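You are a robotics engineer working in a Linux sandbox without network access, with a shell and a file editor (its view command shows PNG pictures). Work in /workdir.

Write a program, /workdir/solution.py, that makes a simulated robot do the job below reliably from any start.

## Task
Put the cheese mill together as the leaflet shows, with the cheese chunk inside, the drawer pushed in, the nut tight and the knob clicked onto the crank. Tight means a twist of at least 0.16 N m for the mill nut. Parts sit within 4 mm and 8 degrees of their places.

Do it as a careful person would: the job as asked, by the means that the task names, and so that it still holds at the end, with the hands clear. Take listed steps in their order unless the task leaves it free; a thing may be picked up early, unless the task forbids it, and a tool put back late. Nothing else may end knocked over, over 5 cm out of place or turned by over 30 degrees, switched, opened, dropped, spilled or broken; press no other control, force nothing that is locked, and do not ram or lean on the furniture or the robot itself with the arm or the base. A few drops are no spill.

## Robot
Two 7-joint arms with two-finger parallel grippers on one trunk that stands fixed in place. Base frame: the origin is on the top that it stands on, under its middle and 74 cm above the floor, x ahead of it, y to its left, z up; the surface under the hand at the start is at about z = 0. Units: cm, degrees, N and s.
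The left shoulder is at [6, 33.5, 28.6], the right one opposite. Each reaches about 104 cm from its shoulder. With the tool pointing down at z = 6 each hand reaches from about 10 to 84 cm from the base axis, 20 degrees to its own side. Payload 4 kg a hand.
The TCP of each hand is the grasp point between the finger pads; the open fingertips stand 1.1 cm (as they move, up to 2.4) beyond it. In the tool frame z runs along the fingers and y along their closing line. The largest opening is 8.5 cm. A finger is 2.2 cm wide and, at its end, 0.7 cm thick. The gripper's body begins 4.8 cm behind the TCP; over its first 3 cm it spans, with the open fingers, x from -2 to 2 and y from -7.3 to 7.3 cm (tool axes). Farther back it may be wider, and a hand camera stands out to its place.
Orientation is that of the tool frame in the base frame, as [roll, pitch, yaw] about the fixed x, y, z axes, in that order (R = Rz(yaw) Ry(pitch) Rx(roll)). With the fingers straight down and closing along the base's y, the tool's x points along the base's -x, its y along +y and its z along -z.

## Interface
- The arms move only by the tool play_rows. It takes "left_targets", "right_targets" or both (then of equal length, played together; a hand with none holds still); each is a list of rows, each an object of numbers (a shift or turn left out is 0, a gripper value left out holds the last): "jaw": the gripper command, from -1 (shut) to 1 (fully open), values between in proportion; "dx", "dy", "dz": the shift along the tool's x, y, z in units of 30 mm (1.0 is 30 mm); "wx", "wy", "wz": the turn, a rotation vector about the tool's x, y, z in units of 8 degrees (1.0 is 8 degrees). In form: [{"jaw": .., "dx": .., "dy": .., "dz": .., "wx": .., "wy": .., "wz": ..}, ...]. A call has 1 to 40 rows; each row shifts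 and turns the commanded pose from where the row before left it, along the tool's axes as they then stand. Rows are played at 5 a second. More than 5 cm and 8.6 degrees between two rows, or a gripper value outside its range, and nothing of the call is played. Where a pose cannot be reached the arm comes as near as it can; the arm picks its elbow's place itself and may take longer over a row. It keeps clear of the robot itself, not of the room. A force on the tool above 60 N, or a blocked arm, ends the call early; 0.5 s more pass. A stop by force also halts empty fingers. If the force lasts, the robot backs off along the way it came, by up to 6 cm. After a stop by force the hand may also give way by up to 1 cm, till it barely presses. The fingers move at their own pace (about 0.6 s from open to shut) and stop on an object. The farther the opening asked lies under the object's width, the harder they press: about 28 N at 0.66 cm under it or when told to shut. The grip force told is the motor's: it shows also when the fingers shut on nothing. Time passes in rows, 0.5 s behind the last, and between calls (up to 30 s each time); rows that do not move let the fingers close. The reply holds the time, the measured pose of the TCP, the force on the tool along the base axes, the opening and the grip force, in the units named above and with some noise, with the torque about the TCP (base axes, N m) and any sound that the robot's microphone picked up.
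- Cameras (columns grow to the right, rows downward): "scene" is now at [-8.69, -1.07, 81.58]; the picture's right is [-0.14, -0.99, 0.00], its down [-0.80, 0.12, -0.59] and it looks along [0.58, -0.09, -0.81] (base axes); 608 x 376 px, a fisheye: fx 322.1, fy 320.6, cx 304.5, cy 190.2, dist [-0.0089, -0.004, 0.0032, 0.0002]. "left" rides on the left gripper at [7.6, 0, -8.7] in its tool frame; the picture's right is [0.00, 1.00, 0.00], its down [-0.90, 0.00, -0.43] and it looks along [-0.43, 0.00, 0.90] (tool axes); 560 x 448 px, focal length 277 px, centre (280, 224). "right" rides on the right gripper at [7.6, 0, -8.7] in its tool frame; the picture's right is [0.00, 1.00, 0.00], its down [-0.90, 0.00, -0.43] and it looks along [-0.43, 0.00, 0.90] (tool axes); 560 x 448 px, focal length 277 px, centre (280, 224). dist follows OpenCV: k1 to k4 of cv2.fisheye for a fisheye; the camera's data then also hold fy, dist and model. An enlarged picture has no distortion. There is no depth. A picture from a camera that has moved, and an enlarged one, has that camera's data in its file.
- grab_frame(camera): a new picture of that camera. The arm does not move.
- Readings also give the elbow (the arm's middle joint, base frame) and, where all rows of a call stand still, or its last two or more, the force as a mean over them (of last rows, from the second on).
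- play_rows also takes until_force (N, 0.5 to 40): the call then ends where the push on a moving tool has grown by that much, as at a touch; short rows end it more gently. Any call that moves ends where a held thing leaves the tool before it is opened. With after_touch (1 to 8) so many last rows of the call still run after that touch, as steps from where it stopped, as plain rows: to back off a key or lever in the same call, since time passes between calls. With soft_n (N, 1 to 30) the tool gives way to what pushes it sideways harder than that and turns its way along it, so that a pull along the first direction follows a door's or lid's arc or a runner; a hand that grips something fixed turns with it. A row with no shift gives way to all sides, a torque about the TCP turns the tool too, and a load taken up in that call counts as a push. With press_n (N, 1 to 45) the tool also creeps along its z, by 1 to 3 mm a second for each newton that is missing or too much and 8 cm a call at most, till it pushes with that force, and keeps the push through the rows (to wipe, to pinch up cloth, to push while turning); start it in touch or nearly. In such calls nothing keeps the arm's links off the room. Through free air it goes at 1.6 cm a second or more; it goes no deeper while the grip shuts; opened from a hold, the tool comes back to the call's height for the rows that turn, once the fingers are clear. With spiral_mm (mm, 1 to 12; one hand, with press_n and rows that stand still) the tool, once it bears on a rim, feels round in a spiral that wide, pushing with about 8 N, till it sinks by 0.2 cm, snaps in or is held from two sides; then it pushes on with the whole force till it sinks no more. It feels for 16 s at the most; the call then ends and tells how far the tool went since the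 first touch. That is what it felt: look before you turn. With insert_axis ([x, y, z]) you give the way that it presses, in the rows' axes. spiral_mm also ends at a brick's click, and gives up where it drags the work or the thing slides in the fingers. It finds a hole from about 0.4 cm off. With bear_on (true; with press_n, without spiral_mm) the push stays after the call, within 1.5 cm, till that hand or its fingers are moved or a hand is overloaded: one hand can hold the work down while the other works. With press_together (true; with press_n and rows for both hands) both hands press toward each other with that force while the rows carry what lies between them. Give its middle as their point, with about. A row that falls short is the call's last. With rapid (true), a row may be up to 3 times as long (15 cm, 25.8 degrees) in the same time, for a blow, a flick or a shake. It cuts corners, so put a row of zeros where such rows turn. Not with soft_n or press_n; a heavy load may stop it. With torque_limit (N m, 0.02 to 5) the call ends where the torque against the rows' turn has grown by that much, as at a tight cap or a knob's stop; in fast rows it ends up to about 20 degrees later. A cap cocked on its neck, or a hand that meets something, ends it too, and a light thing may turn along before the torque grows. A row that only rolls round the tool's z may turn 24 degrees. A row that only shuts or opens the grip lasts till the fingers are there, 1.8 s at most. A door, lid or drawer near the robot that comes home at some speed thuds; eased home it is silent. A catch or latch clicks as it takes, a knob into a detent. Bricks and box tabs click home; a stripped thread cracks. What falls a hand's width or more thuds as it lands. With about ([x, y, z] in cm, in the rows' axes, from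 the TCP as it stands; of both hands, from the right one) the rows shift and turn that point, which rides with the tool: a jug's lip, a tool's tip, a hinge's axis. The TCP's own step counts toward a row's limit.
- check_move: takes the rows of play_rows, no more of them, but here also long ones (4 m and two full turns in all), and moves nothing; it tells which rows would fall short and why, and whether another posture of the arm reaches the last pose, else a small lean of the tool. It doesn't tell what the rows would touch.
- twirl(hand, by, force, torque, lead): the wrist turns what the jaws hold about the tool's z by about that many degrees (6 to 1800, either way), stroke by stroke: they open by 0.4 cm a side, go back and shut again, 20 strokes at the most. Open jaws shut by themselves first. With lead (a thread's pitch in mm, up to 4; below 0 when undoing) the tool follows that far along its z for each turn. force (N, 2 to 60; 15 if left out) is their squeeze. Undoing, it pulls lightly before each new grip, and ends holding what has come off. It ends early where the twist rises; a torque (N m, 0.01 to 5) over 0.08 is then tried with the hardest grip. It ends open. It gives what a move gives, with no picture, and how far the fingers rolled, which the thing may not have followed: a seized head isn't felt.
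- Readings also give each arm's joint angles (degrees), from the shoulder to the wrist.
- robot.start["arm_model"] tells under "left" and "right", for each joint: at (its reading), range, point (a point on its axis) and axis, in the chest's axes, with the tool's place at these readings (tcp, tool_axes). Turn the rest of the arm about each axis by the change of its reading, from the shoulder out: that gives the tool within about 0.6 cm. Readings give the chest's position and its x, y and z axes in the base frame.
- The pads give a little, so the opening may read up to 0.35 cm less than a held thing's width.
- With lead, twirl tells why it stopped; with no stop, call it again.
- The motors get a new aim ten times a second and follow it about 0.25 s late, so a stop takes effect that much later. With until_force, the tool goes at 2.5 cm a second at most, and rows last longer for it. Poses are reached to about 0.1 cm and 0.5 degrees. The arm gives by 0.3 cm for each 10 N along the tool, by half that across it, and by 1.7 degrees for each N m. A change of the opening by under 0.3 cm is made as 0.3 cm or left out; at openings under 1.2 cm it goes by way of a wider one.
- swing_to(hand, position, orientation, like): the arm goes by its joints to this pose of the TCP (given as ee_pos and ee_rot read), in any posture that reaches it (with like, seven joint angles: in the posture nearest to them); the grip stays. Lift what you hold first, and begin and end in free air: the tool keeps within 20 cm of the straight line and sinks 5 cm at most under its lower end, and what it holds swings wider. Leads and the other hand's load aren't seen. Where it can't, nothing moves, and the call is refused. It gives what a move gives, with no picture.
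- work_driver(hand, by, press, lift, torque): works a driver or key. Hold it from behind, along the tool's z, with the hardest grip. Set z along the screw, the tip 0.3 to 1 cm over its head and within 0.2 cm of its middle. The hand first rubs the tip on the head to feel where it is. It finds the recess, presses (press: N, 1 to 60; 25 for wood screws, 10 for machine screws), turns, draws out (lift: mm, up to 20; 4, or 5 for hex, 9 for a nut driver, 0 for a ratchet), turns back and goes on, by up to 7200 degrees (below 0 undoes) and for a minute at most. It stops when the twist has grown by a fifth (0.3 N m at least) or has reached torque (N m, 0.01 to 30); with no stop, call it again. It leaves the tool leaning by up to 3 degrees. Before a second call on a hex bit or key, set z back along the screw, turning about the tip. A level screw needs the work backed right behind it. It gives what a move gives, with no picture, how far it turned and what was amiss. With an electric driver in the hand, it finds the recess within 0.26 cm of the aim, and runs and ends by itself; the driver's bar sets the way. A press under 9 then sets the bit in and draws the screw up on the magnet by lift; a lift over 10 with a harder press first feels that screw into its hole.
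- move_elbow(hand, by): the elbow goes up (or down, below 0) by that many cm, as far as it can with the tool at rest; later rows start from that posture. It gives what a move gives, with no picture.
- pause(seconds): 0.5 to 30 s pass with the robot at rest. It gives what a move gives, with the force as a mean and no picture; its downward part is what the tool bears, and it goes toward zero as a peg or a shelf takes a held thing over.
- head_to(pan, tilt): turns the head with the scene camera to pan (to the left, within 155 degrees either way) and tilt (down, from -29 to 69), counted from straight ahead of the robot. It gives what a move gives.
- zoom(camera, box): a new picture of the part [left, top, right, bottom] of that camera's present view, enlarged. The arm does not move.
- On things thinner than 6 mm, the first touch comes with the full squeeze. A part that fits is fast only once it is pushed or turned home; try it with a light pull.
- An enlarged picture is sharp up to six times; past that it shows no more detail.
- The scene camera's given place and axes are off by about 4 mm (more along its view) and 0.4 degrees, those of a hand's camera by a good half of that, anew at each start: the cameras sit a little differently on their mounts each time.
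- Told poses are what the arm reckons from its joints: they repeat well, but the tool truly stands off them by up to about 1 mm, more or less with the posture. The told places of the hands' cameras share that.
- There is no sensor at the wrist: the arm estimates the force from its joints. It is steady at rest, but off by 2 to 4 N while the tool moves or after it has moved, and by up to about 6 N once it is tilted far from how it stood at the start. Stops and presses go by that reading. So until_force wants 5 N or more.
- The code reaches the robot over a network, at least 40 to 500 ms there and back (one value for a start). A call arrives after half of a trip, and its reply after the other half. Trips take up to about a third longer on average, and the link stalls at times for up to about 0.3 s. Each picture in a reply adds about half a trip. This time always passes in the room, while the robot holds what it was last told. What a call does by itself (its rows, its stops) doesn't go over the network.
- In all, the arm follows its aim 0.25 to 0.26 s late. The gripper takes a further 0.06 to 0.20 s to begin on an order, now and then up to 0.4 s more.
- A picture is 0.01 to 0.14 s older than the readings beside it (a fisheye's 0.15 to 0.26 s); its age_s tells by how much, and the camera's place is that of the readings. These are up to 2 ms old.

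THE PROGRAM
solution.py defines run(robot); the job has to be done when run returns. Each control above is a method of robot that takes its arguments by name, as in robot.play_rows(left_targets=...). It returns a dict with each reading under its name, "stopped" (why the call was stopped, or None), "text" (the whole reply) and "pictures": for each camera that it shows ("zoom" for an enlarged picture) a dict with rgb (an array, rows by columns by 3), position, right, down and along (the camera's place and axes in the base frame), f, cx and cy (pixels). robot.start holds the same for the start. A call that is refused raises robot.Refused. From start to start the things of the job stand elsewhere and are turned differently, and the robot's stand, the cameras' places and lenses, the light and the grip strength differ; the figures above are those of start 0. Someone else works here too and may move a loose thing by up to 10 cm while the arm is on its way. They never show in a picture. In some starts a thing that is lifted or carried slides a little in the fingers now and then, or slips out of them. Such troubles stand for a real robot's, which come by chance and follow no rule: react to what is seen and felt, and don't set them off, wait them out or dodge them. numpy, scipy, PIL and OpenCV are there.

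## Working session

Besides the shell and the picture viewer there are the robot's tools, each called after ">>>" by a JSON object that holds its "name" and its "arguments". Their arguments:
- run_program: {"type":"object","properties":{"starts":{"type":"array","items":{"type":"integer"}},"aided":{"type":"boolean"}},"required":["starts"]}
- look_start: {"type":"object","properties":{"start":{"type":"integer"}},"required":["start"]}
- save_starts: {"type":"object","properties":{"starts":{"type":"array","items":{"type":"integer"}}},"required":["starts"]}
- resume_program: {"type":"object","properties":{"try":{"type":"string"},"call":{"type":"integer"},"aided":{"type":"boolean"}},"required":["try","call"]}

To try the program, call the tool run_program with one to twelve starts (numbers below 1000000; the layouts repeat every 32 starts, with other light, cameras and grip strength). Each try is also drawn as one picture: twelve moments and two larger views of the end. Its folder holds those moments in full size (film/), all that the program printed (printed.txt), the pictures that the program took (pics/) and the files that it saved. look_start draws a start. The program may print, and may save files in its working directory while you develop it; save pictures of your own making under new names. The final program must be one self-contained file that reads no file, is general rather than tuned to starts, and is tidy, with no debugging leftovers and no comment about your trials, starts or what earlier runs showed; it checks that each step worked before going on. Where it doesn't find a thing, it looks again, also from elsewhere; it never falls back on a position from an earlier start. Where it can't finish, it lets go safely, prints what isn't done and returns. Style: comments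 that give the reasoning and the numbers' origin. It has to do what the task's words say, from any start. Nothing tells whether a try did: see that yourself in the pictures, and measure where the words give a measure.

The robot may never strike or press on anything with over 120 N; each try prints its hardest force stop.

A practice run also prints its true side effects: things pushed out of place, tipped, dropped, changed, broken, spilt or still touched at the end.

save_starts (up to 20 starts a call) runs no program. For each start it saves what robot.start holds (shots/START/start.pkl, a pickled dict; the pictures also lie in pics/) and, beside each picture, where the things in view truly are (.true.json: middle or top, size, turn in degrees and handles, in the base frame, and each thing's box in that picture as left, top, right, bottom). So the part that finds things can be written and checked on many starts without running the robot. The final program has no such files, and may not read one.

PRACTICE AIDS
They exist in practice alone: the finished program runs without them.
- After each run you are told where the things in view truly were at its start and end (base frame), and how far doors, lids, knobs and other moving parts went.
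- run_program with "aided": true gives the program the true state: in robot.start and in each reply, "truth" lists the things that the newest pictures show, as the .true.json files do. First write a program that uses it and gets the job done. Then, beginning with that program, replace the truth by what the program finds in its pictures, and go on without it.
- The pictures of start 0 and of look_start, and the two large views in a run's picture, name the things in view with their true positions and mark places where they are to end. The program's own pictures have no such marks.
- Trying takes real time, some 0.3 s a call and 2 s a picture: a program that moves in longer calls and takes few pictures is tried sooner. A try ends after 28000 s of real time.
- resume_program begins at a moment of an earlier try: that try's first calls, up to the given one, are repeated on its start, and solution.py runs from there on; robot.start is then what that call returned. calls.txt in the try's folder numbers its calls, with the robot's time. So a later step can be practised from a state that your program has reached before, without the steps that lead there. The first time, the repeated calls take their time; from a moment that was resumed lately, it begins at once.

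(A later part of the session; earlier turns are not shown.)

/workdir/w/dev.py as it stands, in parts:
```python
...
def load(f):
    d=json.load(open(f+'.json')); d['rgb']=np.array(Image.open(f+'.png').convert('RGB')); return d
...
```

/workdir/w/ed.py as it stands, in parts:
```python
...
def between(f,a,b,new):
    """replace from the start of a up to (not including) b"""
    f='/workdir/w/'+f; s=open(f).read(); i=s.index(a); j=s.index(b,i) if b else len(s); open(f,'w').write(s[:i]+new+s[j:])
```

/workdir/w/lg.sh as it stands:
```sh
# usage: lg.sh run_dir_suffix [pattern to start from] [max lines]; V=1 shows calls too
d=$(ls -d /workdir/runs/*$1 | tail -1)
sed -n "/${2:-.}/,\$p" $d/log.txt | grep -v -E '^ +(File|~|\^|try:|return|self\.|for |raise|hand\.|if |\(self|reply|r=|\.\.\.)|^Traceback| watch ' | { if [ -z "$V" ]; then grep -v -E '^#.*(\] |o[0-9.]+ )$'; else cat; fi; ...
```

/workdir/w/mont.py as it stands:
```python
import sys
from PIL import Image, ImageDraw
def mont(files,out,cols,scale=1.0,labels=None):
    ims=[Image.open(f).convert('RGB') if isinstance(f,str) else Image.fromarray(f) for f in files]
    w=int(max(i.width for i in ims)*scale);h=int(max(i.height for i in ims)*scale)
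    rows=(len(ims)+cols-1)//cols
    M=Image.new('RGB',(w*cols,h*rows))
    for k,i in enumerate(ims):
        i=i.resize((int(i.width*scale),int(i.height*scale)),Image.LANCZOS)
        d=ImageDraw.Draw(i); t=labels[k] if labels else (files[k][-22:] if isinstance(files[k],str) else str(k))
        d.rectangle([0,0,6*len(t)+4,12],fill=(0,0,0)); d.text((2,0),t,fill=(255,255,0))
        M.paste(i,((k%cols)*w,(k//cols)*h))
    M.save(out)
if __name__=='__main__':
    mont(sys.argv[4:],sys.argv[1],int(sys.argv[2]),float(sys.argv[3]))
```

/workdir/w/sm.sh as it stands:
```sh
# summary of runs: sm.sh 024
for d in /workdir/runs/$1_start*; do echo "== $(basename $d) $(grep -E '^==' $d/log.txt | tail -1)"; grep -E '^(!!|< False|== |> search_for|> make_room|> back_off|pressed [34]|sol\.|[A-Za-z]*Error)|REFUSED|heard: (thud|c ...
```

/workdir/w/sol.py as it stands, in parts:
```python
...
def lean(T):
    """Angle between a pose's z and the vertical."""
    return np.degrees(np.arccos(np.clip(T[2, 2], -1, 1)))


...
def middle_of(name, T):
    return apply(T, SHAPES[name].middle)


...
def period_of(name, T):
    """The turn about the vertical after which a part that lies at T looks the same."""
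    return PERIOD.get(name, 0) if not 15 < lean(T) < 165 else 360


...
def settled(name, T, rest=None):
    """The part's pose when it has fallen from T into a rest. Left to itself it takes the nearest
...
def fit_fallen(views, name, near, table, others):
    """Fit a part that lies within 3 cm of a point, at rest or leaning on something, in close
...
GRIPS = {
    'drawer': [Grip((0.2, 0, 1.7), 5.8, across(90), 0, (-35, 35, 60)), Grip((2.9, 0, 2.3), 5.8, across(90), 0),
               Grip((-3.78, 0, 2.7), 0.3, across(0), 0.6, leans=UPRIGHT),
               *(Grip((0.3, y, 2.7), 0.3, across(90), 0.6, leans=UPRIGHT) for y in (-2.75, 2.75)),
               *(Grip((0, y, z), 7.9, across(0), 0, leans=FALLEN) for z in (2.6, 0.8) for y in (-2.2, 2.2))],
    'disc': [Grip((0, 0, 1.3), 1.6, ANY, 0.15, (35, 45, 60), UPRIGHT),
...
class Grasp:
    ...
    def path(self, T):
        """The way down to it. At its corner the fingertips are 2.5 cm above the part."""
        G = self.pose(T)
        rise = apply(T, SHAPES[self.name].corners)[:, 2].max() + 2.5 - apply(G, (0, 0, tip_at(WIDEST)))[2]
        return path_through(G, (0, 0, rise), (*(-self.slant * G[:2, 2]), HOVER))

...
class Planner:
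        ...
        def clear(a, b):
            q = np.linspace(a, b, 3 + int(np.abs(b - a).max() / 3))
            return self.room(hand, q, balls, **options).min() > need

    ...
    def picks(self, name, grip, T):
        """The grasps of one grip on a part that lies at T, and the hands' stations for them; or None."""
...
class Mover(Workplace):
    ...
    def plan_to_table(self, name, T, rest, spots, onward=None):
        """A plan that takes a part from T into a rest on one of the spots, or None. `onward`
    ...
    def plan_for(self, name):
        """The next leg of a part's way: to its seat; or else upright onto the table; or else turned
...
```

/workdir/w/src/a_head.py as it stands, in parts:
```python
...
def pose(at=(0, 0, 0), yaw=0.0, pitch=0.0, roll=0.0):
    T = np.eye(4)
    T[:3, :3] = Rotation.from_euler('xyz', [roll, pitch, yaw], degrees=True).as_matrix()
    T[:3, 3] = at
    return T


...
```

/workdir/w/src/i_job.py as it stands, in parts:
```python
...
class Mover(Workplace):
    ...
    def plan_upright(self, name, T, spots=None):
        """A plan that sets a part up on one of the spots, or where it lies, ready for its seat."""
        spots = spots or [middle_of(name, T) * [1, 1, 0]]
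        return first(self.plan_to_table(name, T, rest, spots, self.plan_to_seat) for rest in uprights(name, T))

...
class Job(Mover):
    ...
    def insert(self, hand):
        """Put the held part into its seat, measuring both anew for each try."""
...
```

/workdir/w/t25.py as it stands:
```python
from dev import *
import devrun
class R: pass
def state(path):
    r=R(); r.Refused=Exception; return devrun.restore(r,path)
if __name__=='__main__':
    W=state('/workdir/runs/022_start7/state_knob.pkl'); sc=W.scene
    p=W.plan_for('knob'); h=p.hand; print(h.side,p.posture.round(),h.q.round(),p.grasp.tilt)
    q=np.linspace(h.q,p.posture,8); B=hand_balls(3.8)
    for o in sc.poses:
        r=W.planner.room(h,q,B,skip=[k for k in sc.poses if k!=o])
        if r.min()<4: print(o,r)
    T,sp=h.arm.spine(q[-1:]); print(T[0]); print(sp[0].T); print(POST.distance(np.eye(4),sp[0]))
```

```bash
cd /workdir && V=1 W=170 sh w/lg.sh 030_start19 'take plate' 26; echo; V=1 W=170 sh w/lg.sh 030_start8 '== 4plate' 60 | grep -A22 'take plate' | head -30
```

```text
> take plate right w1.5 tilt 20 slant 0 seat True
#194 t403 r jaw-0.34  [37.19 -26.35 68.73] [172.4 -54.4 12.0] F[-2 -0 1] o2.84 
#195 t407 l swing_to  [42.08 1.81 44.98] [-179.7 -27.3 -41.0] F[-1 -0 1] o3.96 q[35 3 -6 84 1 66 -0] 
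#196 t410 l swing_to  [37.18 26.27 68.71] [-172.0 -54.2 -12.5] F[0 1 4] o3.96 q[-4 -25 -11 75 0 75 -0] 
#197 t412 r swing_to  [52.78 -25.98 55.01] [178.3 -39.2 4.7] F[-3 -1 0] o2.84 q[10 -3 -2 78 7 67 -9] 
#198 t415 r swing_to  [27.67 22.58 20.88] [179.7 -20.0 56.2] F[0 0 1] o2.84 q[74 31 5 87 4 43 -17] 
   fit56 inspect plate sup 0.89 seen 1.00 [27.97 22.93 -0.04] [0 0 19.7] moved [0.04 0.09 -0.03] 5.5deg err[0.07 -0.07 -0.04]
#201 t418 r 2r  [27.69 22.51 20.86] [179.9 -20.0 49.7] F[-0 -0 1] o2.84 
#202 t420 r 6r  [27.62 22.52 10.01] [179.9 -20.0 49.6] F[-1 0 3] o2.84 
   fit57 inspect plate sup 0.12 seen 0.91 [28.38 22.47 -0.04] [0 0 27.2] moved [0.41 -0.46 0] 7.4deg err[-0.72 -6.23 -0.04]
#204 t423 r 6r  [27.60 22.47 20.83] [179.9 -20.0 49.6] F[0 0 0] o2.84 
< False
> back_off right
> take plate right w1.5 tilt 20 slant 0 seat True
#205 t424 r jaw-0.34  [27.60 22.50 20.78] [179.9 -20.0 49.6] F[0 0 0] o2.84 
< False
> search_for plate
#207 t428 r jaw1.00  [27.60 22.51 20.79] [179.9 -20.0 49.6] F[0 0 0] o8.52 
#208 t429 r swing_to  [27.74 26.21 28.91] [180.0 -25.0 59.9] F[-1 -0 -0] o8.52 q[75 28 4 78 4 50 -14] 
> identify plate 
#210 t431 r jaw1.00  [27.73 26.20 28.87] [180.0 -25.0 59.9] F[-1 -0 -0] o8.52 
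#211 t435 r swing_to  [33.17 28.67 18.96] [-180.0 -0.1 0.1] F[-1 1 2] o8.52 q[66 59 0 32 0 89 -66] 
#213 t436 r jaw1.00  [33.16 28.68 18.97] [-180.0 -0.1 0.2] F[-1 1 2] o8.52 
#214 t440 r swing_to  [31.17 25.17 19.01] [180.0 0.2 -59.8] F[-0 1 1] o8.52 q[65 50 -3 50 2 80 -127] 
   ident5 plate sup 0.90 lean 0 low -0.11 [29.15 28.62 3.20] true [29.10 28.70 3.30]
> back_off right

> take plate left w1.5 tilt 35 slant 0 seat True
#328 t672 l jaw-0.34  [22.80 -21.27 18.95] [-180.0 0.1 -120.0] F[-2 -0 0] o2.85 
#329 t676 l swing_to  [25.72 -17.62 20.79] [-179.9 -35.1 -167.5] F[-3 0 -1] o2.85 q[34 52 -40 64 -3 80 104] 
   fit85 inspect plate sup 0.86 seen 0.95 [24.82 -17.80 -0.03] [0 -0.1 102.8] moved [0 0 -0.01] 15.6deg err[-0.08 -0.11 -0.03]
#332 t678 l 1r  [25.58 -17.63 20.76] [180.0 -35.1 -167.5] F[-2 0 -1] o2.85 
#333 t679 l 6r  [25.67 -17.65 9.94] [180.0 -35.2 -167.5] F[-2 -0 -1] o2.85 
   fit86 inspect plate sup 0.08 seen 0.72 [24.95 -18.02 -0.03] [0 -0.1 93.8] moved [0.13 -0.22 0] 9.0deg err[4.05 4.67 -0.03]
#335 t681 l 6r  [25.62 -17.55 20.87] [180.0 -35.0 -167.5] F[-3 0 -2] o2.85 
< False
> back_off left
> take plate left w1.5 tilt 35 slant 0 seat True
#336 t683 l jaw-0.34  [25.63 -17.57 20.84] [180.0 -35.1 -167.5] F[-3 0 -2] o2.85 
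< False
> search_for plate
#338 t685 l jaw1.00  [25.64 -17.64 20.83] [180.0 -35.1 -167.1] F[-3 1 -2] o8.51 
#339 t688 l swing_to  [22.42 -20.22 28.94] [180.0 -25.0 -119.9] F[-3 1 -1] o8.51 q[45 28 -26 82 -10 58 58] 
> identify plate 
#341 t690 l jaw1.00  [22.40 -20.23 28.91] [180.0 -25.0 -120.0] F[-3 1 -1] o8.51 
#342 t694 l swing_to  [22.96 -26.23 18.97] [179.8 0 -59.9] F[-2 -0 -0] o8.51 q[74 47 2 56 -1 77 -13] 
#344 t695 l jaw1.00  [22.95 -26.24 18.97] [179.8 0 -60.0] F[-2 -0 -0] o8.51 
#345 t699 l swing_to  [24.93 -22.76 18.94] [179.9 0.2 0.1] F[-2 -1 0] o8.51 q[70 43 -2 64 1 73 -72] 
   ident9 plate sup 0.90 lean 0 low -0.06 [20.92 -22.74 3.25] true [20.90 -22.70 3.30]
> back_off left
> take plate left w1.5 tilt 20 slant 0 seat True
#347 t707 l jaw-0.34  [24.93 -22.77 18.95] [179.9 0.1 0] F[-2 -0 0] o2.77 
#348 t710 l swing_to  [20.66 -22.39 20.80] [-179.9 -20.0 -50.6] F[-2 -1 1] o2.77 q[88 29 12 91 5 43 -31] 
   fit91 inspect plate sup 0.87 seen 1.00 [20.95 -22.78 -0.06] [0.0 -0.2 158.9] moved [0.01 0.01 -0.01] 0.8deg err[0.05 -0.09 -0.06]
#351 t712 l 1r  [20.65 -22.35 20.87] [-179.9 -19.9 -51.0] F[-2 0 0] o2.77 
#352 t714 l 6r  [20.61 -22.43 10.01] [-179.9 -20.0 -51.0] F[-2 1 1] o2.77 
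   fit92 inspect plate sup 0.93 seen 0.90 [20.97 -22.79 -0.07] [0 -0.1 159.3] moved [0.02 -0.01 -0.01] 0.4deg err[0.07 -0.10 -0.07]
```

```bash
cd /workdir && W=150 sh w/lg.sh 030_start12 '== 2nut' 400 | grep -E 'ident[0-9]|take|inspect|set_down' | head -24; cd w; cat > t55.py <<'E'
from t25 import *
import sol as S
W=state('/workdir/runs/030_start12/state_2nut.pkl'); sc=W.scene
for k in sys.argv[1:]:
    views,name,near,table,others,tr=pickle.load(open(f'/workdir/runs/030_start12/ident{int(k):02d}.pkl','rb'))
    T=fit_fallen(views,name,near,table,others).pose; sc.poses['nut']=T
    t0=time.time(); p=W.plan_for('nut'); print(k,middle_of('nut',T).round(1),lean(T).round(1),p and (p.grasp.tilt,p.stands and lean(p.stands[0]).round(),p.stands[0][:2,3].round()),round(time.time()-t0),flush=True)
    print('  picks',[ (lambda pk: pk and sorted({pk[0][i].tilt for h in pk[1].values() for i in h[0]}))(W.planner.picks('nut',g,T)) for g in GRIPS['nut']])
E
python3 t55.py 5 6 7 8 | tail
```

```text
   ident5 nut sup 0.90 lean 179 low -0.03 [21.73 -13.39 0.69] true [21.80 -13.50 0.70]
> take nut left w2.66 tilt 0 slant 0 seat False
   fit49 inspect nut sup 0.91 seen 1.00 [21.77 -13.38 1.37] [-179.4 -0.5 60.3] moved [-0.02 -0.01 -0.01] 0.0deg err[-0.04 0.12 -0.03]
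   fit50 inspect nut sup 0.84 seen 1.00 [21.74 -13.46 1.38] [-179.4 -0.4 60.3] moved [-0.03 -0.07 0.01] 0.1deg err[-0.07 0.05 -0.02]
> set_down left 
   ident6 nut sup 0.90 lean 180 low -0.03 [7.36 -13.19 0.67] true [7.40 -13.30 0.70]
> take nut left w2.66 tilt 0 slant 0 seat False
   fit54 inspect nut sup 0.91 seen 1.00 [7.39 -13.19 1.37] [179.9 0.2 -55.4] moved [-0.02 0 0] 0.0deg err[-0.02 0.12 -0.03]
   fit55 inspect nut sup 0.88 seen 1.00 [7.43 -13.22 1.38] [179.9 0.2 -55.4] moved [0.04 -0.04 0.01] 0.0deg err[0.02 0.08 -0.02]
> set_down left 
   ident7 nut sup 0.91 lean 180 low -0.02 [7.25 -13.14 0.68] true [7.30 -13.20 0.70]
> take nut left w2.66 tilt 0 slant 0 seat False
   fit60 inspect nut sup 0.92 seen 1.00 [7.28 -13.15 1.38] [-179.9 -0.1 97.5] moved [-0.02 0 0] 0.0deg err[-0.02 0.05 -0.02]
   fit61 inspect nut sup 0.91 seen 1.00 [7.33 -13.22 1.37] [-179.8 -0.1 97.5] moved [0.05 -0.07 -0.01] 0.0deg err[0.03 -0.02 -0.03]
> set_down left 
   ident8 nut sup 0.90 lean 180 low -0.03 [7.24 -13.22 0.67] true [7.30 -13.30 0.70]
> take nut left w2.66 tilt 0 slant 0 seat False
   fit66 inspect nut sup 0.90 seen 1.00 [7.20 -13.24 1.37] [-179.8 0.1 23.5] moved [-0.02 0 -0.01] 0.0deg err[-0.10 0.06 -0.03]
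   fit67 inspect nut sup 0.90 seen 1.00 [7.28 -13.28 1.37] [-179.8 0.1 23.5] moved [0.08 -0.04 0.01] 0.0deg err[-0.02 0.02 -0.03]
!! Trouble in take : the nut slipped out of the fingers
   ident9 nut sup 0.91 lean 180 low -0.03 [8.31 -11.81 0.68] true [7.40 -13.30 3.10]
> take nut left w2.66 tilt 60 slant 0 seat False
   fit69 inspect nut sup 0.95 seen 1.00 [8.24 -11.77 1.37] [179.6 0 179.0] moved [0.01 0.01 -0.01] 0.0deg err[0.84 1.53 -2.43]
   fit70 inspect nut sup 0.90 seen 1.00 [8.19 -11.81 1.36] [179.6 0 179.0] moved [-0.06 -0.04 -0.01] 0.0deg err[0.79 1.49 -2.44]
5 [ 21.7 -13.4   0.7] 179.3 (0, np.float64(180.0), array([  7., -13.])) 42
  picks [[-45, -35, -20, -10, 0, 10, 20, 35, 45, 60], [-45, -35, -20, -10, 0, 10, 20, 35, 45, 60]]
6 [  7.4 -13.2   0.7] 179.8 (0, np.float64(180.0), array([  7., -13.])) 31
  picks [[-45, -35, -20, -10, 0, 10, 20, 35, 45, 60], [-45, -35, -20, -10, 0, 10, 20, 35, 45, 60]]
7 [  7.2 -13.1   0.7] 179.8 (0, np.float64(180.0), array([  7., -13.])) 29
  picks [[-45, -35, -20, -10, 0, 10, 20, 35, 45, 60], [-45, -35, -20, -10, 0, 10, 20, 35, 45, 60]]
8 [  7.2 -13.2   0.7] 179.8 (0, np.float64(180.0), array([  7., -13.])) 32
  picks [[-45, -35, -20, -10, 0, 10, 20, 35, 45, 60], [-45, -35, -20, -10, 0, 10, 20, 35, 45, 60]]
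```

```bash
cd /workdir && cat > /tmp/e.py <<'E'
import sys; sys.path.insert(0,'/workdir/w')
from ed import *
between('src/i_job.py',"        places = [[pose(spot, yaw) @ rest","    def plan_upright(",'''        places = [[pose(spot, yaw) @ rest for yaw in range(0, 360, step)] for spot in spots]
        # A round part that lies flat can be tipped about any of its diameters.
        spins = range(0, 360, 30) if period_of(name, rest) == 360 and not period_of(name, T) else (0,)

        def transfer(picks, goals):
            return planner.transfer(T, picks, [goal @ pose(yaw=spin) for goal in goals for spin in spins], False)

        for picks in filter(None, (planner.picks(name, grip, T) for grip in GRIPS[name])):
            for goals in places:
                if onward and transfer(picks, goals):
                    if period_of(name, settled(name, rest)) == 360:
                        goals[:] = [goal for goal in goals if onward(name, settled(name, goal))]
                    elif not onward(name, settled(name, goals[0])):
                        goals.clear()
                plan = transfer(picks, goals)
                if plan:
                    return plan
        return None

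''')
E
python3 /tmp/e.py && sh w/build.sh && cd w && python3 t55.py 5 6 | tail; cat t45.py
```

```text
5 [ 21.7 -13.4   0.7] 179.3 (-45, np.float64(90.0), array([  7., -13.])) 12
  picks [[-45, -35, -20, -10, 0, 10, 20, 35, 45, 60], [-45, -35, -20, -10, 0, 10, 20, 35, 45, 60]]
6 [  7.4 -13.2   0.7] 179.8 (-45, np.float64(90.0), array([  7., -13.])) 13
  picks [[-45, -35, -20, -10, 0, 10, 20, 35, 45, 60], [-45, -35, -20, -10, 0, 10, 20, 35, 45, 60]]
from t12 import *
rng=np.random.default_rng(int(sys.argv[1])); out=[]
for k in range(int(sys.argv[2])):
    s=rng.integers(20); n=ORDER[rng.integers(9)]; W,sc=setup(s,n)
    a,b=sc.poses[n][:3,3]*[1,1,0],sc.poses['mill'][:3,3]
    R=RESTS[n][0] if rng.random()<.4 else RESTS[n][rng.integers(1,len(RESTS[n]))]
    spot=a+(b-a)*rng.uniform(0,.7); way=pose(yaw=rng.uniform(0,360))[:3,0]; yaw=rng.uniform(0,360)
    far=abs(rng.normal())*(25 if n=='barrel' and lean(R)>20 else 8)
    def gap(p):
        P=apply(pose(p,yaw)@R,SHAPES[n].points)
        return min(sh.distance(T,P).min() for sh,T in sc.things(but=[n,'head']))
    if gap(spot)<0: continue
    for d in np.arange(0,far,.3):
        if gap(spot+.3*way)<0.05: break
        spot=spot+.3*way
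    if sc.table.margin(spot)<3: continue
    sc.poses[n]=pose(spot,yaw)@R; T=sc.poses[n]
    def ok(): return bool(W.plan_to_seat(n,T) or W.plan_aside(n))
    res='ok'
    if not ok():
        keep=dict(sc.poses); res='NONE'
        for o in sc.loose():
            if o!=n: del sc.poses[o]
        if ok(): res='neighbour'
        else:
            sc.margins={k:.6*v for k,v in sc.margins.items()}
            if ok(): res='cut'
        sc.poses.update(keep)
        P=apply(T,SHAPES[n].points); near=sorted((round(sc.shapes[o].distance(U,P).min(),1),o) for o,U in sc.poses.items() if o!=n)[:2]
        print(s,n,round(lean(T)),spot[:2].round(),res,near,flush=True)
        out.append((s,n,T,res))
    else: out.append((s,n,T,res))
pickle.dump(out,open(f'/tmp/mc{sys.argv[1]}.pkl','wb'))
import collections; print(collections.Counter(o[3] for o in out))
```

```bash
cd /workdir
(nohup sh -c 'while true; do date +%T; ps -eo rss,comm --sort=-rss | head -11 | tail -10 | awk "{printf \"%d \", \$1/1024}"; free -m | awk "NR==2{print \"avail\",\$7}"; sleep 30; done' > /tmp/mem.log 2>&1 &) ; sleep 1; cat /tmp/mem.log
```

```text
02:26:28
24 13 4 3 3 3 3 3 3 3 avail 3603
```

>>> {"name": "run_program", "arguments": {"starts": [16,35,49,47,42,43], "aided": true}}

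```text
start 16: the program ran to its end; ended at 1024 s after 491 calls; force stops 0; side effects: none; picture: runs/032_start16/film.png
truly, at the start (base frame, cm): mill drawer middle [70.3, 14.9, 1.7], turned 5.0 degrees; grating disc middle [75.9, -7.2, 0.8], turned -96.0 degrees; cheese chunk middle [73.1, -15.8, 1.7], turned 164.0 degrees; mill barrel middle [80.4, 4.5, 3.5], turned -6.0 degrees; press plate middle [42.4, 3.5, 3.3], turned 30.0 degrees; mill lid middle [57.1, 17.4, 1.3], turned 94.0 degrees; mill crank middle [55.9, -13.4, 0.9], turned 148.0 degrees; crank knob middle [44.2, -8.3, 1.3], turned 146.0 degrees; mill nut middle [26.5, 15.3, 0.7], turned -132.0 degrees
truly, at the end (base frame, cm): grating disc middle [60.0, -3.0, 6.6], turned -81.0 degrees; cheese chunk middle [58.0, -3.0, 7.7], turned -180.0 degrees; mill barrel middle [60.1, -3.0, 9.5], turned 71.0 degrees; mill lid middle [60.1, -3.1, 13.7], turned 61.0 degrees; mill crank middle [56.6, -2.8, 15.9], turned 178.0 degrees; crank knob middle [52.7, -2.7, 17.0], turned 84.0 degrees; mill nut middle [60.0, -3.0, 16.8], turned -176.0 degrees
Trying again: the drawer slipped out of the fingers.
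Trying again: the disc slipped out of the fingers.
Trying again: the cheese slipped out of the fingers.
Trying again: the barrel slipped out of the fingers.
Trying again: the knob slipped out of the fingers.

start 35: the program ran to its end; ended at 911 s after 420 calls; force stops 0; side effects: none; picture: runs/032_start35/film.png
truly, at the start (base frame, cm): mill drawer middle [28.7, 7.3, 1.7], turned 32.0 degrees; grating disc middle [10.7, 14.7, 0.8], turned 32.0 degrees; cheese chunk middle [24.9, 31.0, 1.7], turned 33.0 degrees; mill barrel middle [50.2, 20.7, 3.5], turned -73.0 degrees; press plate middle [34.4, -23.3, 3.3], turned 113.0 degrees; mill lid middle [31.4, -34.9, 1.3], turned 34.0 degrees; mill crank middle [15.5, -6.0, 0.9], turned 128.0 degrees; crank knob middle [18.0, -27.9, 1.3], turned 170.0 degrees; mill nut middle [21.7, -34.6, 0.7], turned 134.0 degrees; leaflet middle [52.1, -10.2, 13.3], turned -86.0 degrees
truly, at the end (base frame, cm): mill drawer middle [31.5, -9.9, 2.7], turned -90.0 degrees; grating disc middle [33.0, -9.9, 6.6], turned 96.0 degrees; cheese chunk middle [33.0, -12.0, 7.7], turned -89.0 degrees; mill barrel middle [33.0, -10.0, 9.5], turned -118.0 degrees; press plate middle [33.0, -10.0, 12.7], turned 91.0 degrees; mill lid middle [33.0, -10.0, 13.7], turned 49.0 degrees; mill crank middle [33.1, -13.4, 15.9], turned -90.0 degrees; crank knob middle [33.1, -17.3, 17.0], turned 4.0 degrees; mill nut middle [33.0, -10.0, 16.8], turned 143.0 degrees
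Trying again: the crank slipped out of the fingers.

start 49: the program ran to its end; ended at 947 s after 449 calls; force stops 0; side effects: none; picture: runs/032_start49/film.png
truly, at the start (base frame, cm): mill drawer middle [42.5, -4.7, 1.7], turned -169.0 degrees; grating disc middle [13.8, 15.1, 0.8], turned 16.0 degrees; cheese chunk middle [21.3, 24.4, 1.7], turned 177.0 degrees; mill barrel middle [41.9, 32.2, 3.5], turned 171.0 degrees; press plate middle [12.5, -21.6, 3.3], turned -116.0 degrees; mill lid middle [29.0, -21.1, 1.3], turned 148.0 degrees; mill crank middle [10.8, -0.7, 0.9], turned -61.0 degrees; crank knob middle [32.2, -11.1, 1.3], turned 149.0 degrees; mill nut middle [26.3, -35.5, 0.7], turned -102.0 degrees; leaflet middle [60.8, -6.9, 13.3], turned -90.0 degrees
truly, at the end (base frame, cm): mill drawer middle [31.5, 0.0, 2.7], turned -90.0 degrees; grating disc middle [33.0, 0.1, 6.6], turned -10.0 degrees; cheese chunk middle [33.0, -1.8, 7.7], turned -83.0 degrees; mill barrel middle [33.0, 0.0, 9.5], turned 110.0 degrees; press plate middle [33.0, 0.0, 12.7], turned -90.0 degrees; mill lid middle [33.1, 0.0, 13.7], turned 148.0 degrees; mill crank middle [33.0, -3.4, 15.9], turned -90.0 degrees; crank knob middle [33.0, -7.3, 17.0], turned 40.0 degrees; mill nut middle [33.0, 0.0, 16.8], turned -84.0 degrees

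start 47: the program ran to its end; ended at 1092 s after 512 calls; force stops 0; side effects: none; picture: runs/032_start47/film.png
truly, at the start (base frame, cm): mill drawer middle [38.2, -9.1, 1.7], turned 168.0 degrees; grating disc middle [17.5, 15.4, 0.8], turned 170.0 degrees; cheese chunk middle [8.9, 2.3, 1.7], turned 41.0 degrees; mill barrel middle [36.5, 17.2, 3.5], turned 2.0 degrees; press plate middle [31.6, -21.5, 3.3], turned 90.0 degrees; mill lid middle [32.4, -34.1, 1.3], turned 94.0 degrees; mill crank middle [10.2, -22.4, 0.9], turned -96.0 degrees; crank knob middle [17.0, -3.3, 1.3], turned 77.0 degrees; mill nut middle [22.8, -28.9, 0.7], turned 129.0 degrees; leaflet middle [53.8, -10.1, 13.3], turned -89.0 degrees
truly, at the end (base frame, cm): mill drawer middle [26.5, -5.0, 2.7], turned -90.0 degrees; grating disc middle [28.0, -5.0, 6.6], turned -145.0 degrees; cheese chunk middle [28.0, -7.0, 7.7], turned -90.0 degrees; mill barrel middle [28.0, -4.9, 9.5], turned 4.0 degrees; press plate middle [28.0, -5.0, 12.7], turned 90.0 degrees; mill lid middle [27.9, -5.0, 13.7], turned 135.0 degrees; mill crank middle [28.0, -8.3, 15.9], turned -90.0 degrees; crank knob middle [28.0, -12.3, 17.0], turned -43.0 degrees; mill nut middle [28.0, -5.0, 16.8], turned 138.0 degrees
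Trying again: the lid slipped out of the fingers.

start 42: the program ran to its end; ended at 988 s after 450 calls; force stops 0; side effects: none; picture: runs/032_start42/film.png
truly, at the start (base frame, cm): mill drawer middle [62.7, 13.4, 1.7], turned 42.0 degrees; grating disc middle [100.6, -6.5, 0.8], turned 87.0 degrees; cheese chunk middle [74.0, -12.3, 1.7], turned -47.0 degrees; mill barrel middle [75.7, 2.5, 3.5], turned 165.0 degrees; press plate middle [43.4, 6.7, 3.3], turned 129.0 degrees; mill lid middle [31.1, -7.5, 1.3], turned -82.0 degrees; mill crank middle [43.6, -10.9, 0.9], turned 6.0 degrees; crank knob middle [31.2, 13.8, 1.3], turned -135.0 degrees; mill nut middle [48.1, -2.8, 0.7], turned 126.0 degrees; leaflet middle [60.7, -30.8, 13.3], turned -177.0 degrees
truly, at the end (base frame, cm): mill drawer middle [59.9, -1.5, 2.7], turned -180.0 degrees; grating disc middle [60.0, -3.0, 6.6], turned 57.0 degrees; cheese chunk middle [58.0, -3.0, 7.7], turned -180.0 degrees; mill barrel middle [60.0, -3.0, 9.5], turned 164.0 degrees; press plate middle [60.0, -3.0, 12.7], turned 120.0 degrees; mill lid middle [60.0, -3.1, 13.7], turned -82.0 degrees; mill crank middle [56.6, -3.1, 15.9], turned -179.0 degrees; crank knob middle [52.7, -3.1, 17.0], turned -151.0 degrees; mill nut middle [60.0, -3.0, 16.8], turned -160.0 degrees
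Trying again: the drawer stopped 1.5 cm short of its seat.

start 43: the program ran to its end; ended at 809 s after 384 calls; force stops 0; side effects: none; picture: runs/032_start43/film.png
truly, at the start (base frame, cm): mill drawer middle [74.9, -10.5, 1.7], turned 115.0 degrees; grating disc middle [83.5, 17.3, 0.8], turned 102.0 degrees; cheese chunk middle [54.3, -14.6, 1.7], turned 31.0 degrees; mill barrel middle [89.3, 1.3, 3.5], turned -15.0 degrees; press plate middle [44.4, 1.9, 3.3], turned 38.0 degrees; mill lid middle [47.8, 15.0, 1.3], turned -111.0 degrees; mill crank middle [35.1, 14.2, 0.9], turned -81.0 degrees; crank knob middle [41.2, -7.7, 1.3], turned -152.0 degrees; mill nut middle [65.6, 11.7, 0.7], turned -117.0 degrees; leaflet middle [59.6, -30.4, 13.3], turned 179.0 degrees
truly, at the end (base frame, cm): grating disc middle [60.0, -3.0, 6.6], turned 70.0 degrees; cheese chunk middle [58.0, -3.0, 7.7], turned -180.0 degrees; mill barrel middle [60.0, -3.0, 9.5], turned 1.0 degrees; mill lid middle [60.0, -3.1, 13.7], turned -156.0 degrees; mill crank middle [56.7, -3.1, 15.9], turned -179.0 degrees; crank knob middle [52.7, -3.2, 17.0], turned -121.0 degrees; mill nut middle [60.0, -3.0, 16.8], turned -133.0 degrees
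```

```bash
cd /workdir && grep avail /tmp/mem.log | sort -k12 -n | head -3; sh w/sm.sh 032 | cut -c1-420; W=190 sh w/lg.sh 032_start49 '== cheese' 32 | grep -v '^>'
```

```text
274 266 263 261 245 238 24 19 15 15 avail 2368
273 265 262 260 243 236 24 18 15 15 avail 2370
273 265 260 253 252 231 24 18 15 15 avail 2402
== 032_start16 == end at call 490 cpu 136 mem 281 228
[drawer]< False;> back_off left;< False;> search_for drawer;> back_off left;#84 heard: thud;!! insert : the drawer slipped out of the fingers;> back_off left;> search_for drawer ;[disc]!! take : the disc slipped out of the fingers;> back_off left;> search_for disc ;[cheese]#199 heard: thud;!! insert : the cheese slipped out of the fingers;> back_off left;> search_for cheese ;[barrel]#252 heard: thud;!! insert : the b
== 032_start35 == end at call 419 cpu 86 mem 292 270
[drawer]!! take : the crank slipped out of the fingers;> back_off right;> search_for crank ;[disc][cheese][barrel][plate][lid][crank][nut][knob]> search_for knob;> back_off left;#370 REFUSED;> back_off right;[end]> back_off left;> back_off right;
== 032_start42 == end at call 449 cpu 62 mem 272 197
[drawer]!! insert : the drawer stopped 1.5 cm short of its seat;> back_off left;[disc][cheese]< False;> back_off right;[barrel][plate][lid][crank][nut]> back_off left;[knob]#401 REFUSED;> back_off left;[end]> back_off left;> back_off right;
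== 032_start43 == end at call 383 cpu 50 mem 271 202
[drawer]> back_off right;[disc][cheese][barrel][plate][lid][crank][nut][knob]> back_off left;[end]> back_off left;> back_off right;
== 032_start47 == end at call 511 cpu 124 mem 494 194
[drawer]< False;> back_off left;> make_room knob ;< False;> back_off right;> search_for cheese;< False;> search_for cheese;> back_off right;> back_off left;> make_room knob ;> search_for knob;> back_off left;[disc][cheese][barrel][plate][lid]!! take : the lid slipped out of the fingers;> back_off right;> search_for lid ;[crank][nut][knob]> search_for knob;> back_off left;#459 REFUSED;> back_off right;[end]> back_off 
== 032_start49 == end at call 448 cpu 82 mem 275 210
[drawer]> back_off right;[disc][cheese]< False;> back_off right;[barrel][plate][lid][crank]> back_off left;[nut]> back_off left;[knob]> search_for knob;> back_off left;[end]> back_off left;> back_off right;
== cheese at call 112 cpu 31 mem 275 208
   fit34 inspect cheese sup 0.95 seen 1.00 [21.20 24.34 0.01] [0.0 0 176.6] moved [-0.05 0.01 0.01] 0.2deg err[-0.10 -0.06 0.01]
< False
   fit37 inspect cheese sup 0.90 seen 1.00 [21.22 24.35 0.02] [0 0 176.2] moved [-0.04 0 0] 0.6deg err[-0.08 -0.05 0.02]
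   fit38 inspect cheese sup 0.98 seen 1.00 [21.22 24.38 0.02] [0 0.1 176.6] moved [0 0.03 0] 0.4deg err[-0.08 -0.02 0.02]
   fit39 see_seat spindle sup 0 seen 1.00 [32.96 0.04 -0.01] [0.0 -0.1 179.7] moved [0 0 0.00] 0.0deg
   fit40 see_load cheese sup 0.90 seen 0.82 [32.89 -1.92 18.64] [-0.1 0 -89.8] moved [-0.03 -0.03 -0.02] 0.4deg err[-0.01 -0.02 -0.06]
cheese left [0.01 0.03 0.05]
   fit41 check cheese sup 0.95 seen 1.00 [32.89 -2.00 6.01] [-2.5 -2.0 -83.2] moved [-0.07 -0.04 0.07] 7.6deg err[-0.04 -0.13 0.01]
== barrel at call 148 cpu 34 mem 275 208
   fit43 inspect barrel sup 0.62 seen 1.00 [41.83 32.23 -0.11] [0.1 -0.1 -0.1] moved [-0.02 0.03 -0.09] 0.1deg err[-0.08 0.02 -0.11]
   fit44 inspect barrel sup 0.64 seen 1.00 [41.87 32.18 -0.29] [0.2 -0.1 -0.1] moved [0.04 -0.04 -0.18] 0.1deg err[-0.04 -0.03 -0.29]
   fit45 see_seat spindle sup 0.78 seen 1.00 [32.92 0 -0.02] [0 -0.1 179.7] moved [-0.04 -0.05 0] 0.0deg
   fit46 see_load barrel sup 0.74 seen 0.86 [32.92 0.02 18.69] [0.1 0.6 -60.2] moved [-0.04 0.01 -0.03] 0.5deg err[-0.06 -0.01 -0.31]
barrel left [-0.02  0.03 -0.07]
   fit47 check barrel sup 0.81 seen 0.50 [32.92 0.07 5.73] [-0.3 0 -179.8] moved [-0.05 0.03 -0.21] 0.6deg err[0.02 -0.05 -0.27]
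== plate at call 180 cpu 37 mem 275 208
   fit50 inspect plate sup 0.90 seen 1.00 [12.55 -21.67 -0.03] [0.0 -0.1 3.7] moved [0.01 0 -0.03] 2.4deg err[0.05 -0.07 -0.03]
```

```bash
cd /workdir && V=1 W=190 sh w/lg.sh 032_start42 '> insert' 42
```

```text
> insert left
#43 t124 l swing_to  [60.03 6.87 17.59] [-180.0 -0.1 89.6] F[0 0 0] o5.79 q[24 46 -5 62 4 72 -118] 
#44 t126 l 7r  [60.02 6.77 5.46] [180.0 0 90.0] F[1 1 0] o5.79 
   fit18 see_load drawer sup 0.50 seen 0.96 [60.04 6.58 2.64] [-0.4 1.1 90.2] moved [0.02 0.02 -0.24] 1.2deg err[-0.07 0.03 -0.30]
#46 t128 l 3r  [60.10 6.30 4.28] [-179.5 -1.3 89.8] F[0 1 1] o5.79 
#47 t129 l 1r  [60.00 6.13 4.33] [-179.5 -1.3 89.8] F[1 2 1] o5.79 
#48 t130 l 3r  [59.99 6.20 3.92] [-179.5 -1.3 89.8] F[1 1 2] o5.79 
#49 t133 l 11r {'until_force': 10} [60.07 5.85 3.90] [-179.5 -1.3 89.8] F[1 0 2] o5.79 stopped in row 8 (left hand): the force on the tool changed by as much as was asked; the commanded pose
drawer left [0.03 1.66 0.06]
   fit19 see_load drawer sup 0.46 seen 0.96 [60.03 5.72 1.13] [0.0 -0.4 89.7] moved [-0.03 0 0.05] 0.4deg err[-0.06 0.03 -0.28]
#51 t135 l 2r  [60.04 6.84 3.91] [-179.5 -1.2 89.8] F[-0 -1 -0] o5.79 
#52 t136 l 1r  [60.01 6.80 5.64] [-179.7 -1.2 90.3] F[-2 2 0] o5.79 
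   fit20 see_load drawer sup 0.53 seen 0.96 [60.00 6.65 2.87] [-0.2 -0.5 90.0] moved [0.02 -0.02 0] 0.3deg err[-0.10 0.06 -0.24]
#54 t138 l 3r  [60.13 6.22 4.27] [-179.6 -0.7 90.3] F[-0 0 1] o5.79 
#55 t139 l 3r  [60.08 6.25 3.86] [-179.6 -0.7 90.3] F[-0 1 1] o5.79 
#56 t142 l 11r {'until_force': 10} [60.08 5.79 3.87] [-179.6 -0.7 90.2] F[1 1 0] o5.79 stopped in row 7 (left hand): the force on the tool changed by as much as was asked; the commanded pose
drawer left [0.02 1.57 0.08]
   fit21 see_load drawer sup 0.47 seen 0.96 [60.06 5.69 1.12] [-0.2 0.6 89.9] moved [-0.01 0.07 0.02] 0.7deg err[-0.05 0.02 -0.21]
#58 t144 l 2r  [60.10 6.76 3.89] [-179.6 -0.7 90.3] F[0 0 -0] o5.79 
#59 t144 l 1r  [59.97 6.73 5.47] [-179.4 -1.6 90.3] F[0 3 1] o5.79 
   fit22 see_load drawer sup 0.53 seen 0.96 [59.98 6.64 2.75] [0.1 0.1 89.9] moved [0.04 -0.03 0.03] 0.4deg err[-0.02 0.06 -0.17]
#61 t147 l 3r  [60.05 6.16 4.37] [-179.4 -1.6 90.3] F[-1 1 2] o5.79 
#62 t148 l 4r  [60.12 6.14 3.77] [-179.5 -2.1 90.3] F[-2 1 2] o5.79 
#63 t150 l 11r {'until_force': 10} [60.09 5.73 3.74] [-179.5 -2.0 90.3] F[-0 2 1] o5.79 stopped in row 8 (left hand): the force on the tool changed by as much as was asked; the commanded pos
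drawer left [0.06 1.6  0.  ]
   fit23 see_load drawer sup 0.48 seen 0.94 [60.05 5.68 1.02] [-0.1 -0.1 90.0] moved [-0.05 0.02 0] 0.2deg err[-0.06 0.10 -0.19]
#65 t152 l 2r  [60.07 6.71 3.84] [-179.5 -2.0 90.3] F[-0 2 -0] o5.79 
#66 t154 l 1r  [60.10 6.72 5.47] [-179.4 -2.1 90.3] F[-1 1 0] o5.79 
   fit24 see_load drawer sup 0.51 seen 0.96 [60.03 6.66 2.76] [0.0 0 90.0] moved [-0.02 -0.02 0] 0.2deg err[-0.07 0.08 -0.16]
#68 t156 l 3r  [60.08 6.14 4.33] [-179.5 -2.1 90.3] F[-0 1 0] o5.79 
#69 t157 l 4r  [60.08 6.15 3.71] [-179.4 -2.1 90.3] F[0 2 -0] o5.79 
#70 t160 l 11r {'until_force': 10} [60.11 5.68 3.71] [-179.2 -2.3 90.3] F[0 4 0] o5.79 stopped in row 8 (left hand): the force on the tool changed by as much as was asked; the commanded pose
drawer left [ 0.01  1.57 -0.03]
   fit25 see_load drawer sup 0.55 seen 0.87 [60.08 5.50 1.20] [0.1 5.7 90.2] moved [0.05 -0.13 0.20] 6.0deg err[-0.02 0.08 -0.04]
#72 t162 l 3r  [60.08 6.83 3.78] [-179.3 -2.2 90.3] F[1 1 -0] o5.79 
!! Trouble in insert : the drawer stopped 1.5 cm short of its seat
> back_off left
#73 t164 l 5r {'until_force': 14} [60.07 6.80 6.31] [-179.3 -2.2 90.2] F[-1 2 -0] o5.79 
#74 t166 l 5r {'until_force': 14} [60.05 6.86 8.78] [-179.3 -2.2 90.2] F[1 0 -1] o5.79 
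#75 t167 l 5r {'until_force': 14} [60.05 6.84 11.26] [-179.3 -2.2 90.2] F[-0 1 -0] o5.79 
#76 t169 l 5r {'until_force': 14} [60.04 6.85 13.80] [-179.3 -2.2 90.3] F[-1 1 -1] o5.79 
#77 t171 l 5r {'until_force': 14} [60.01 6.85 16.29] [-179.3 -2.2 90.3] F[0 2 -1] o5.79 
```

```bash
cd /workdir && V=1 W=170 sh w/lg.sh 032_start49 'fit38 ' 24; python3 w/mont.py /tmp/m.png 3 1 runs/032_start49/fit039*.jpg runs/032_start49/fit040*.jpg runs/032_start49/fit041*.jpg; grep -h 'check cheese' runs/0{22,23,24,31,32}*/log.txt | awk '{print $5,$(NF-3)}' | tr '\n' ';'
```

```text
   fit38 inspect cheese sup 0.98 seen 1.00 [21.22 24.38 0.02] [0 0.1 176.6] moved [0 0.03 0] 0.4deg err[-0.08 -0.02 0.02]
#125 t247 r 1r  [22.18 24.35 6.10] [180.0 -44.8 176.5] F[3 2 1] o5.4 
#126 t249 r 7r {'until_force': 9} [22.09 24.35 3.55] [-179.9 -44.9 176.4] F[4 3 2] o5.4 
#127 t251 r jaw-1.00  [22.08 24.36 3.61] [-179.9 -44.8 176.4] F[4 3 2] o4.1 
#128 t253 r 4r  [22.06 24.25 6.67] [-179.9 -44.8 176.5] F[3 3 0] o4.1 
#129 t255 r 6r  [22.01 24.35 17.62] [-179.9 -44.8 176.5] F[3 2 1] o4.1 
> insert right
#130 t262 r swing_to  [46.93 -4.33 42.79] [-175.5 -10.2 27.8] F[1 1 -1] o4.1 q[29 18 -5 63 -2 88 -6] 
#131 t269 r swing_to  [33.00 0.88 22.95] [179.7 -44.9 -90.0] F[3 -2 1] o4.1 q[83 56 47 61 -5 109 -131] 
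#132 t270 r 1r  [33.00 0.88 22.97] [179.7 -44.8 -90.0] F[3 -2 1] o4.1 
   fit39 see_seat spindle sup 0 seen 1.00 [32.96 0.04 -0.01] [0.0 -0.1 179.7] moved [0 0 0.00] 0.0deg
#134 t272 r 2r  [32.94 -1.03 22.25] [179.8 -44.8 -90.1] F[3 0 2] o4.1 
   fit40 see_load cheese sup 0.90 seen 0.82 [32.89 -1.92 18.64] [-0.1 0 -89.8] moved [-0.03 -0.03 -0.02] 0.4deg err[-0.01 -0.02 -0.06]
#136 t279 r 28r {'until_force': 7} [32.94 -1.19 11.32] [179.7 -44.8 -90.6] F[3 -0 2] o4.07 
#137 t280 r 1r  [32.93 -1.11 11.31] [179.7 -44.8 -90.6] F[3 -1 2] o4.07 
#138 t281 r 1r  [33.05 -1.11 11.31] [179.7 -44.8 -90.6] F[3 -1 1] o4.07 
#139 t282 r 1r  [33.05 -1.12 11.31] [179.7 -44.8 -90.6] F[3 -1 1] o4.07 
#140 t282 r 1r  [33.06 -1.02 11.42] [179.7 -44.8 -90.6] F[3 -1 0] o4.07 
#141 t283 r 1r  [32.96 -1.00 11.27] [179.7 -44.8 -90.6] F[3 -1 1] o4.07 
#142 t284 r 1r  [33.06 -1.11 11.27] [179.7 -44.8 -90.6] F[2 -1 0] o4.07 
#143 t287 r 8r {'until_force': 7} [33.04 -1.07 9.76] [179.7 -44.8 -90.6] F[2 -2 1] o4.07 
#144 t288 r 4r  [33.03 -1.04 9.60] [179.8 -44.8 -90.6] F[3 -1 4] o4.07 
cheese left [0.01 0.03 0.05]
#145 t289 r jaw0.27  [32.93 -1.07 9.49] [179.8 -44.8 -90.6] F[3 -1 2] o5.44 
0.96 0.2deg;[-0.07 0.01;0.97 0.3deg;[ -0.09;0.99 0.2deg;[-0.03 0.04;0.95 0.2deg;[-0.03 [-0.03;0.94 0.7deg;[-0.02 [-0.02;0.96 0.3deg;[ 0.01;1.00 0.6deg;[ 0.13;0.96 0.6deg;0.50 1.1deg;0.77 2.4deg;0.47 2.0deg;0.94 0.2deg;0.44 1.4deg;1.00 0.4deg;0.33 1.3deg;0.84 3.7deg;0.44 3.0deg;0.93 0.2deg;0.45 1.9deg;0.96 0.2deg;0.42 2.0deg;0.99 0.1deg;0.38 1.1deg;0.78 1.0deg;0.95 0.3deg;0.90 1.0deg;0.51 5.1deg;0.98 0.2deg;0.93 0.2deg;0.86 1.6deg;0.97 0.5deg;0.99 0.3deg;0.95 0.3deg;0.95 7.6deg;
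```

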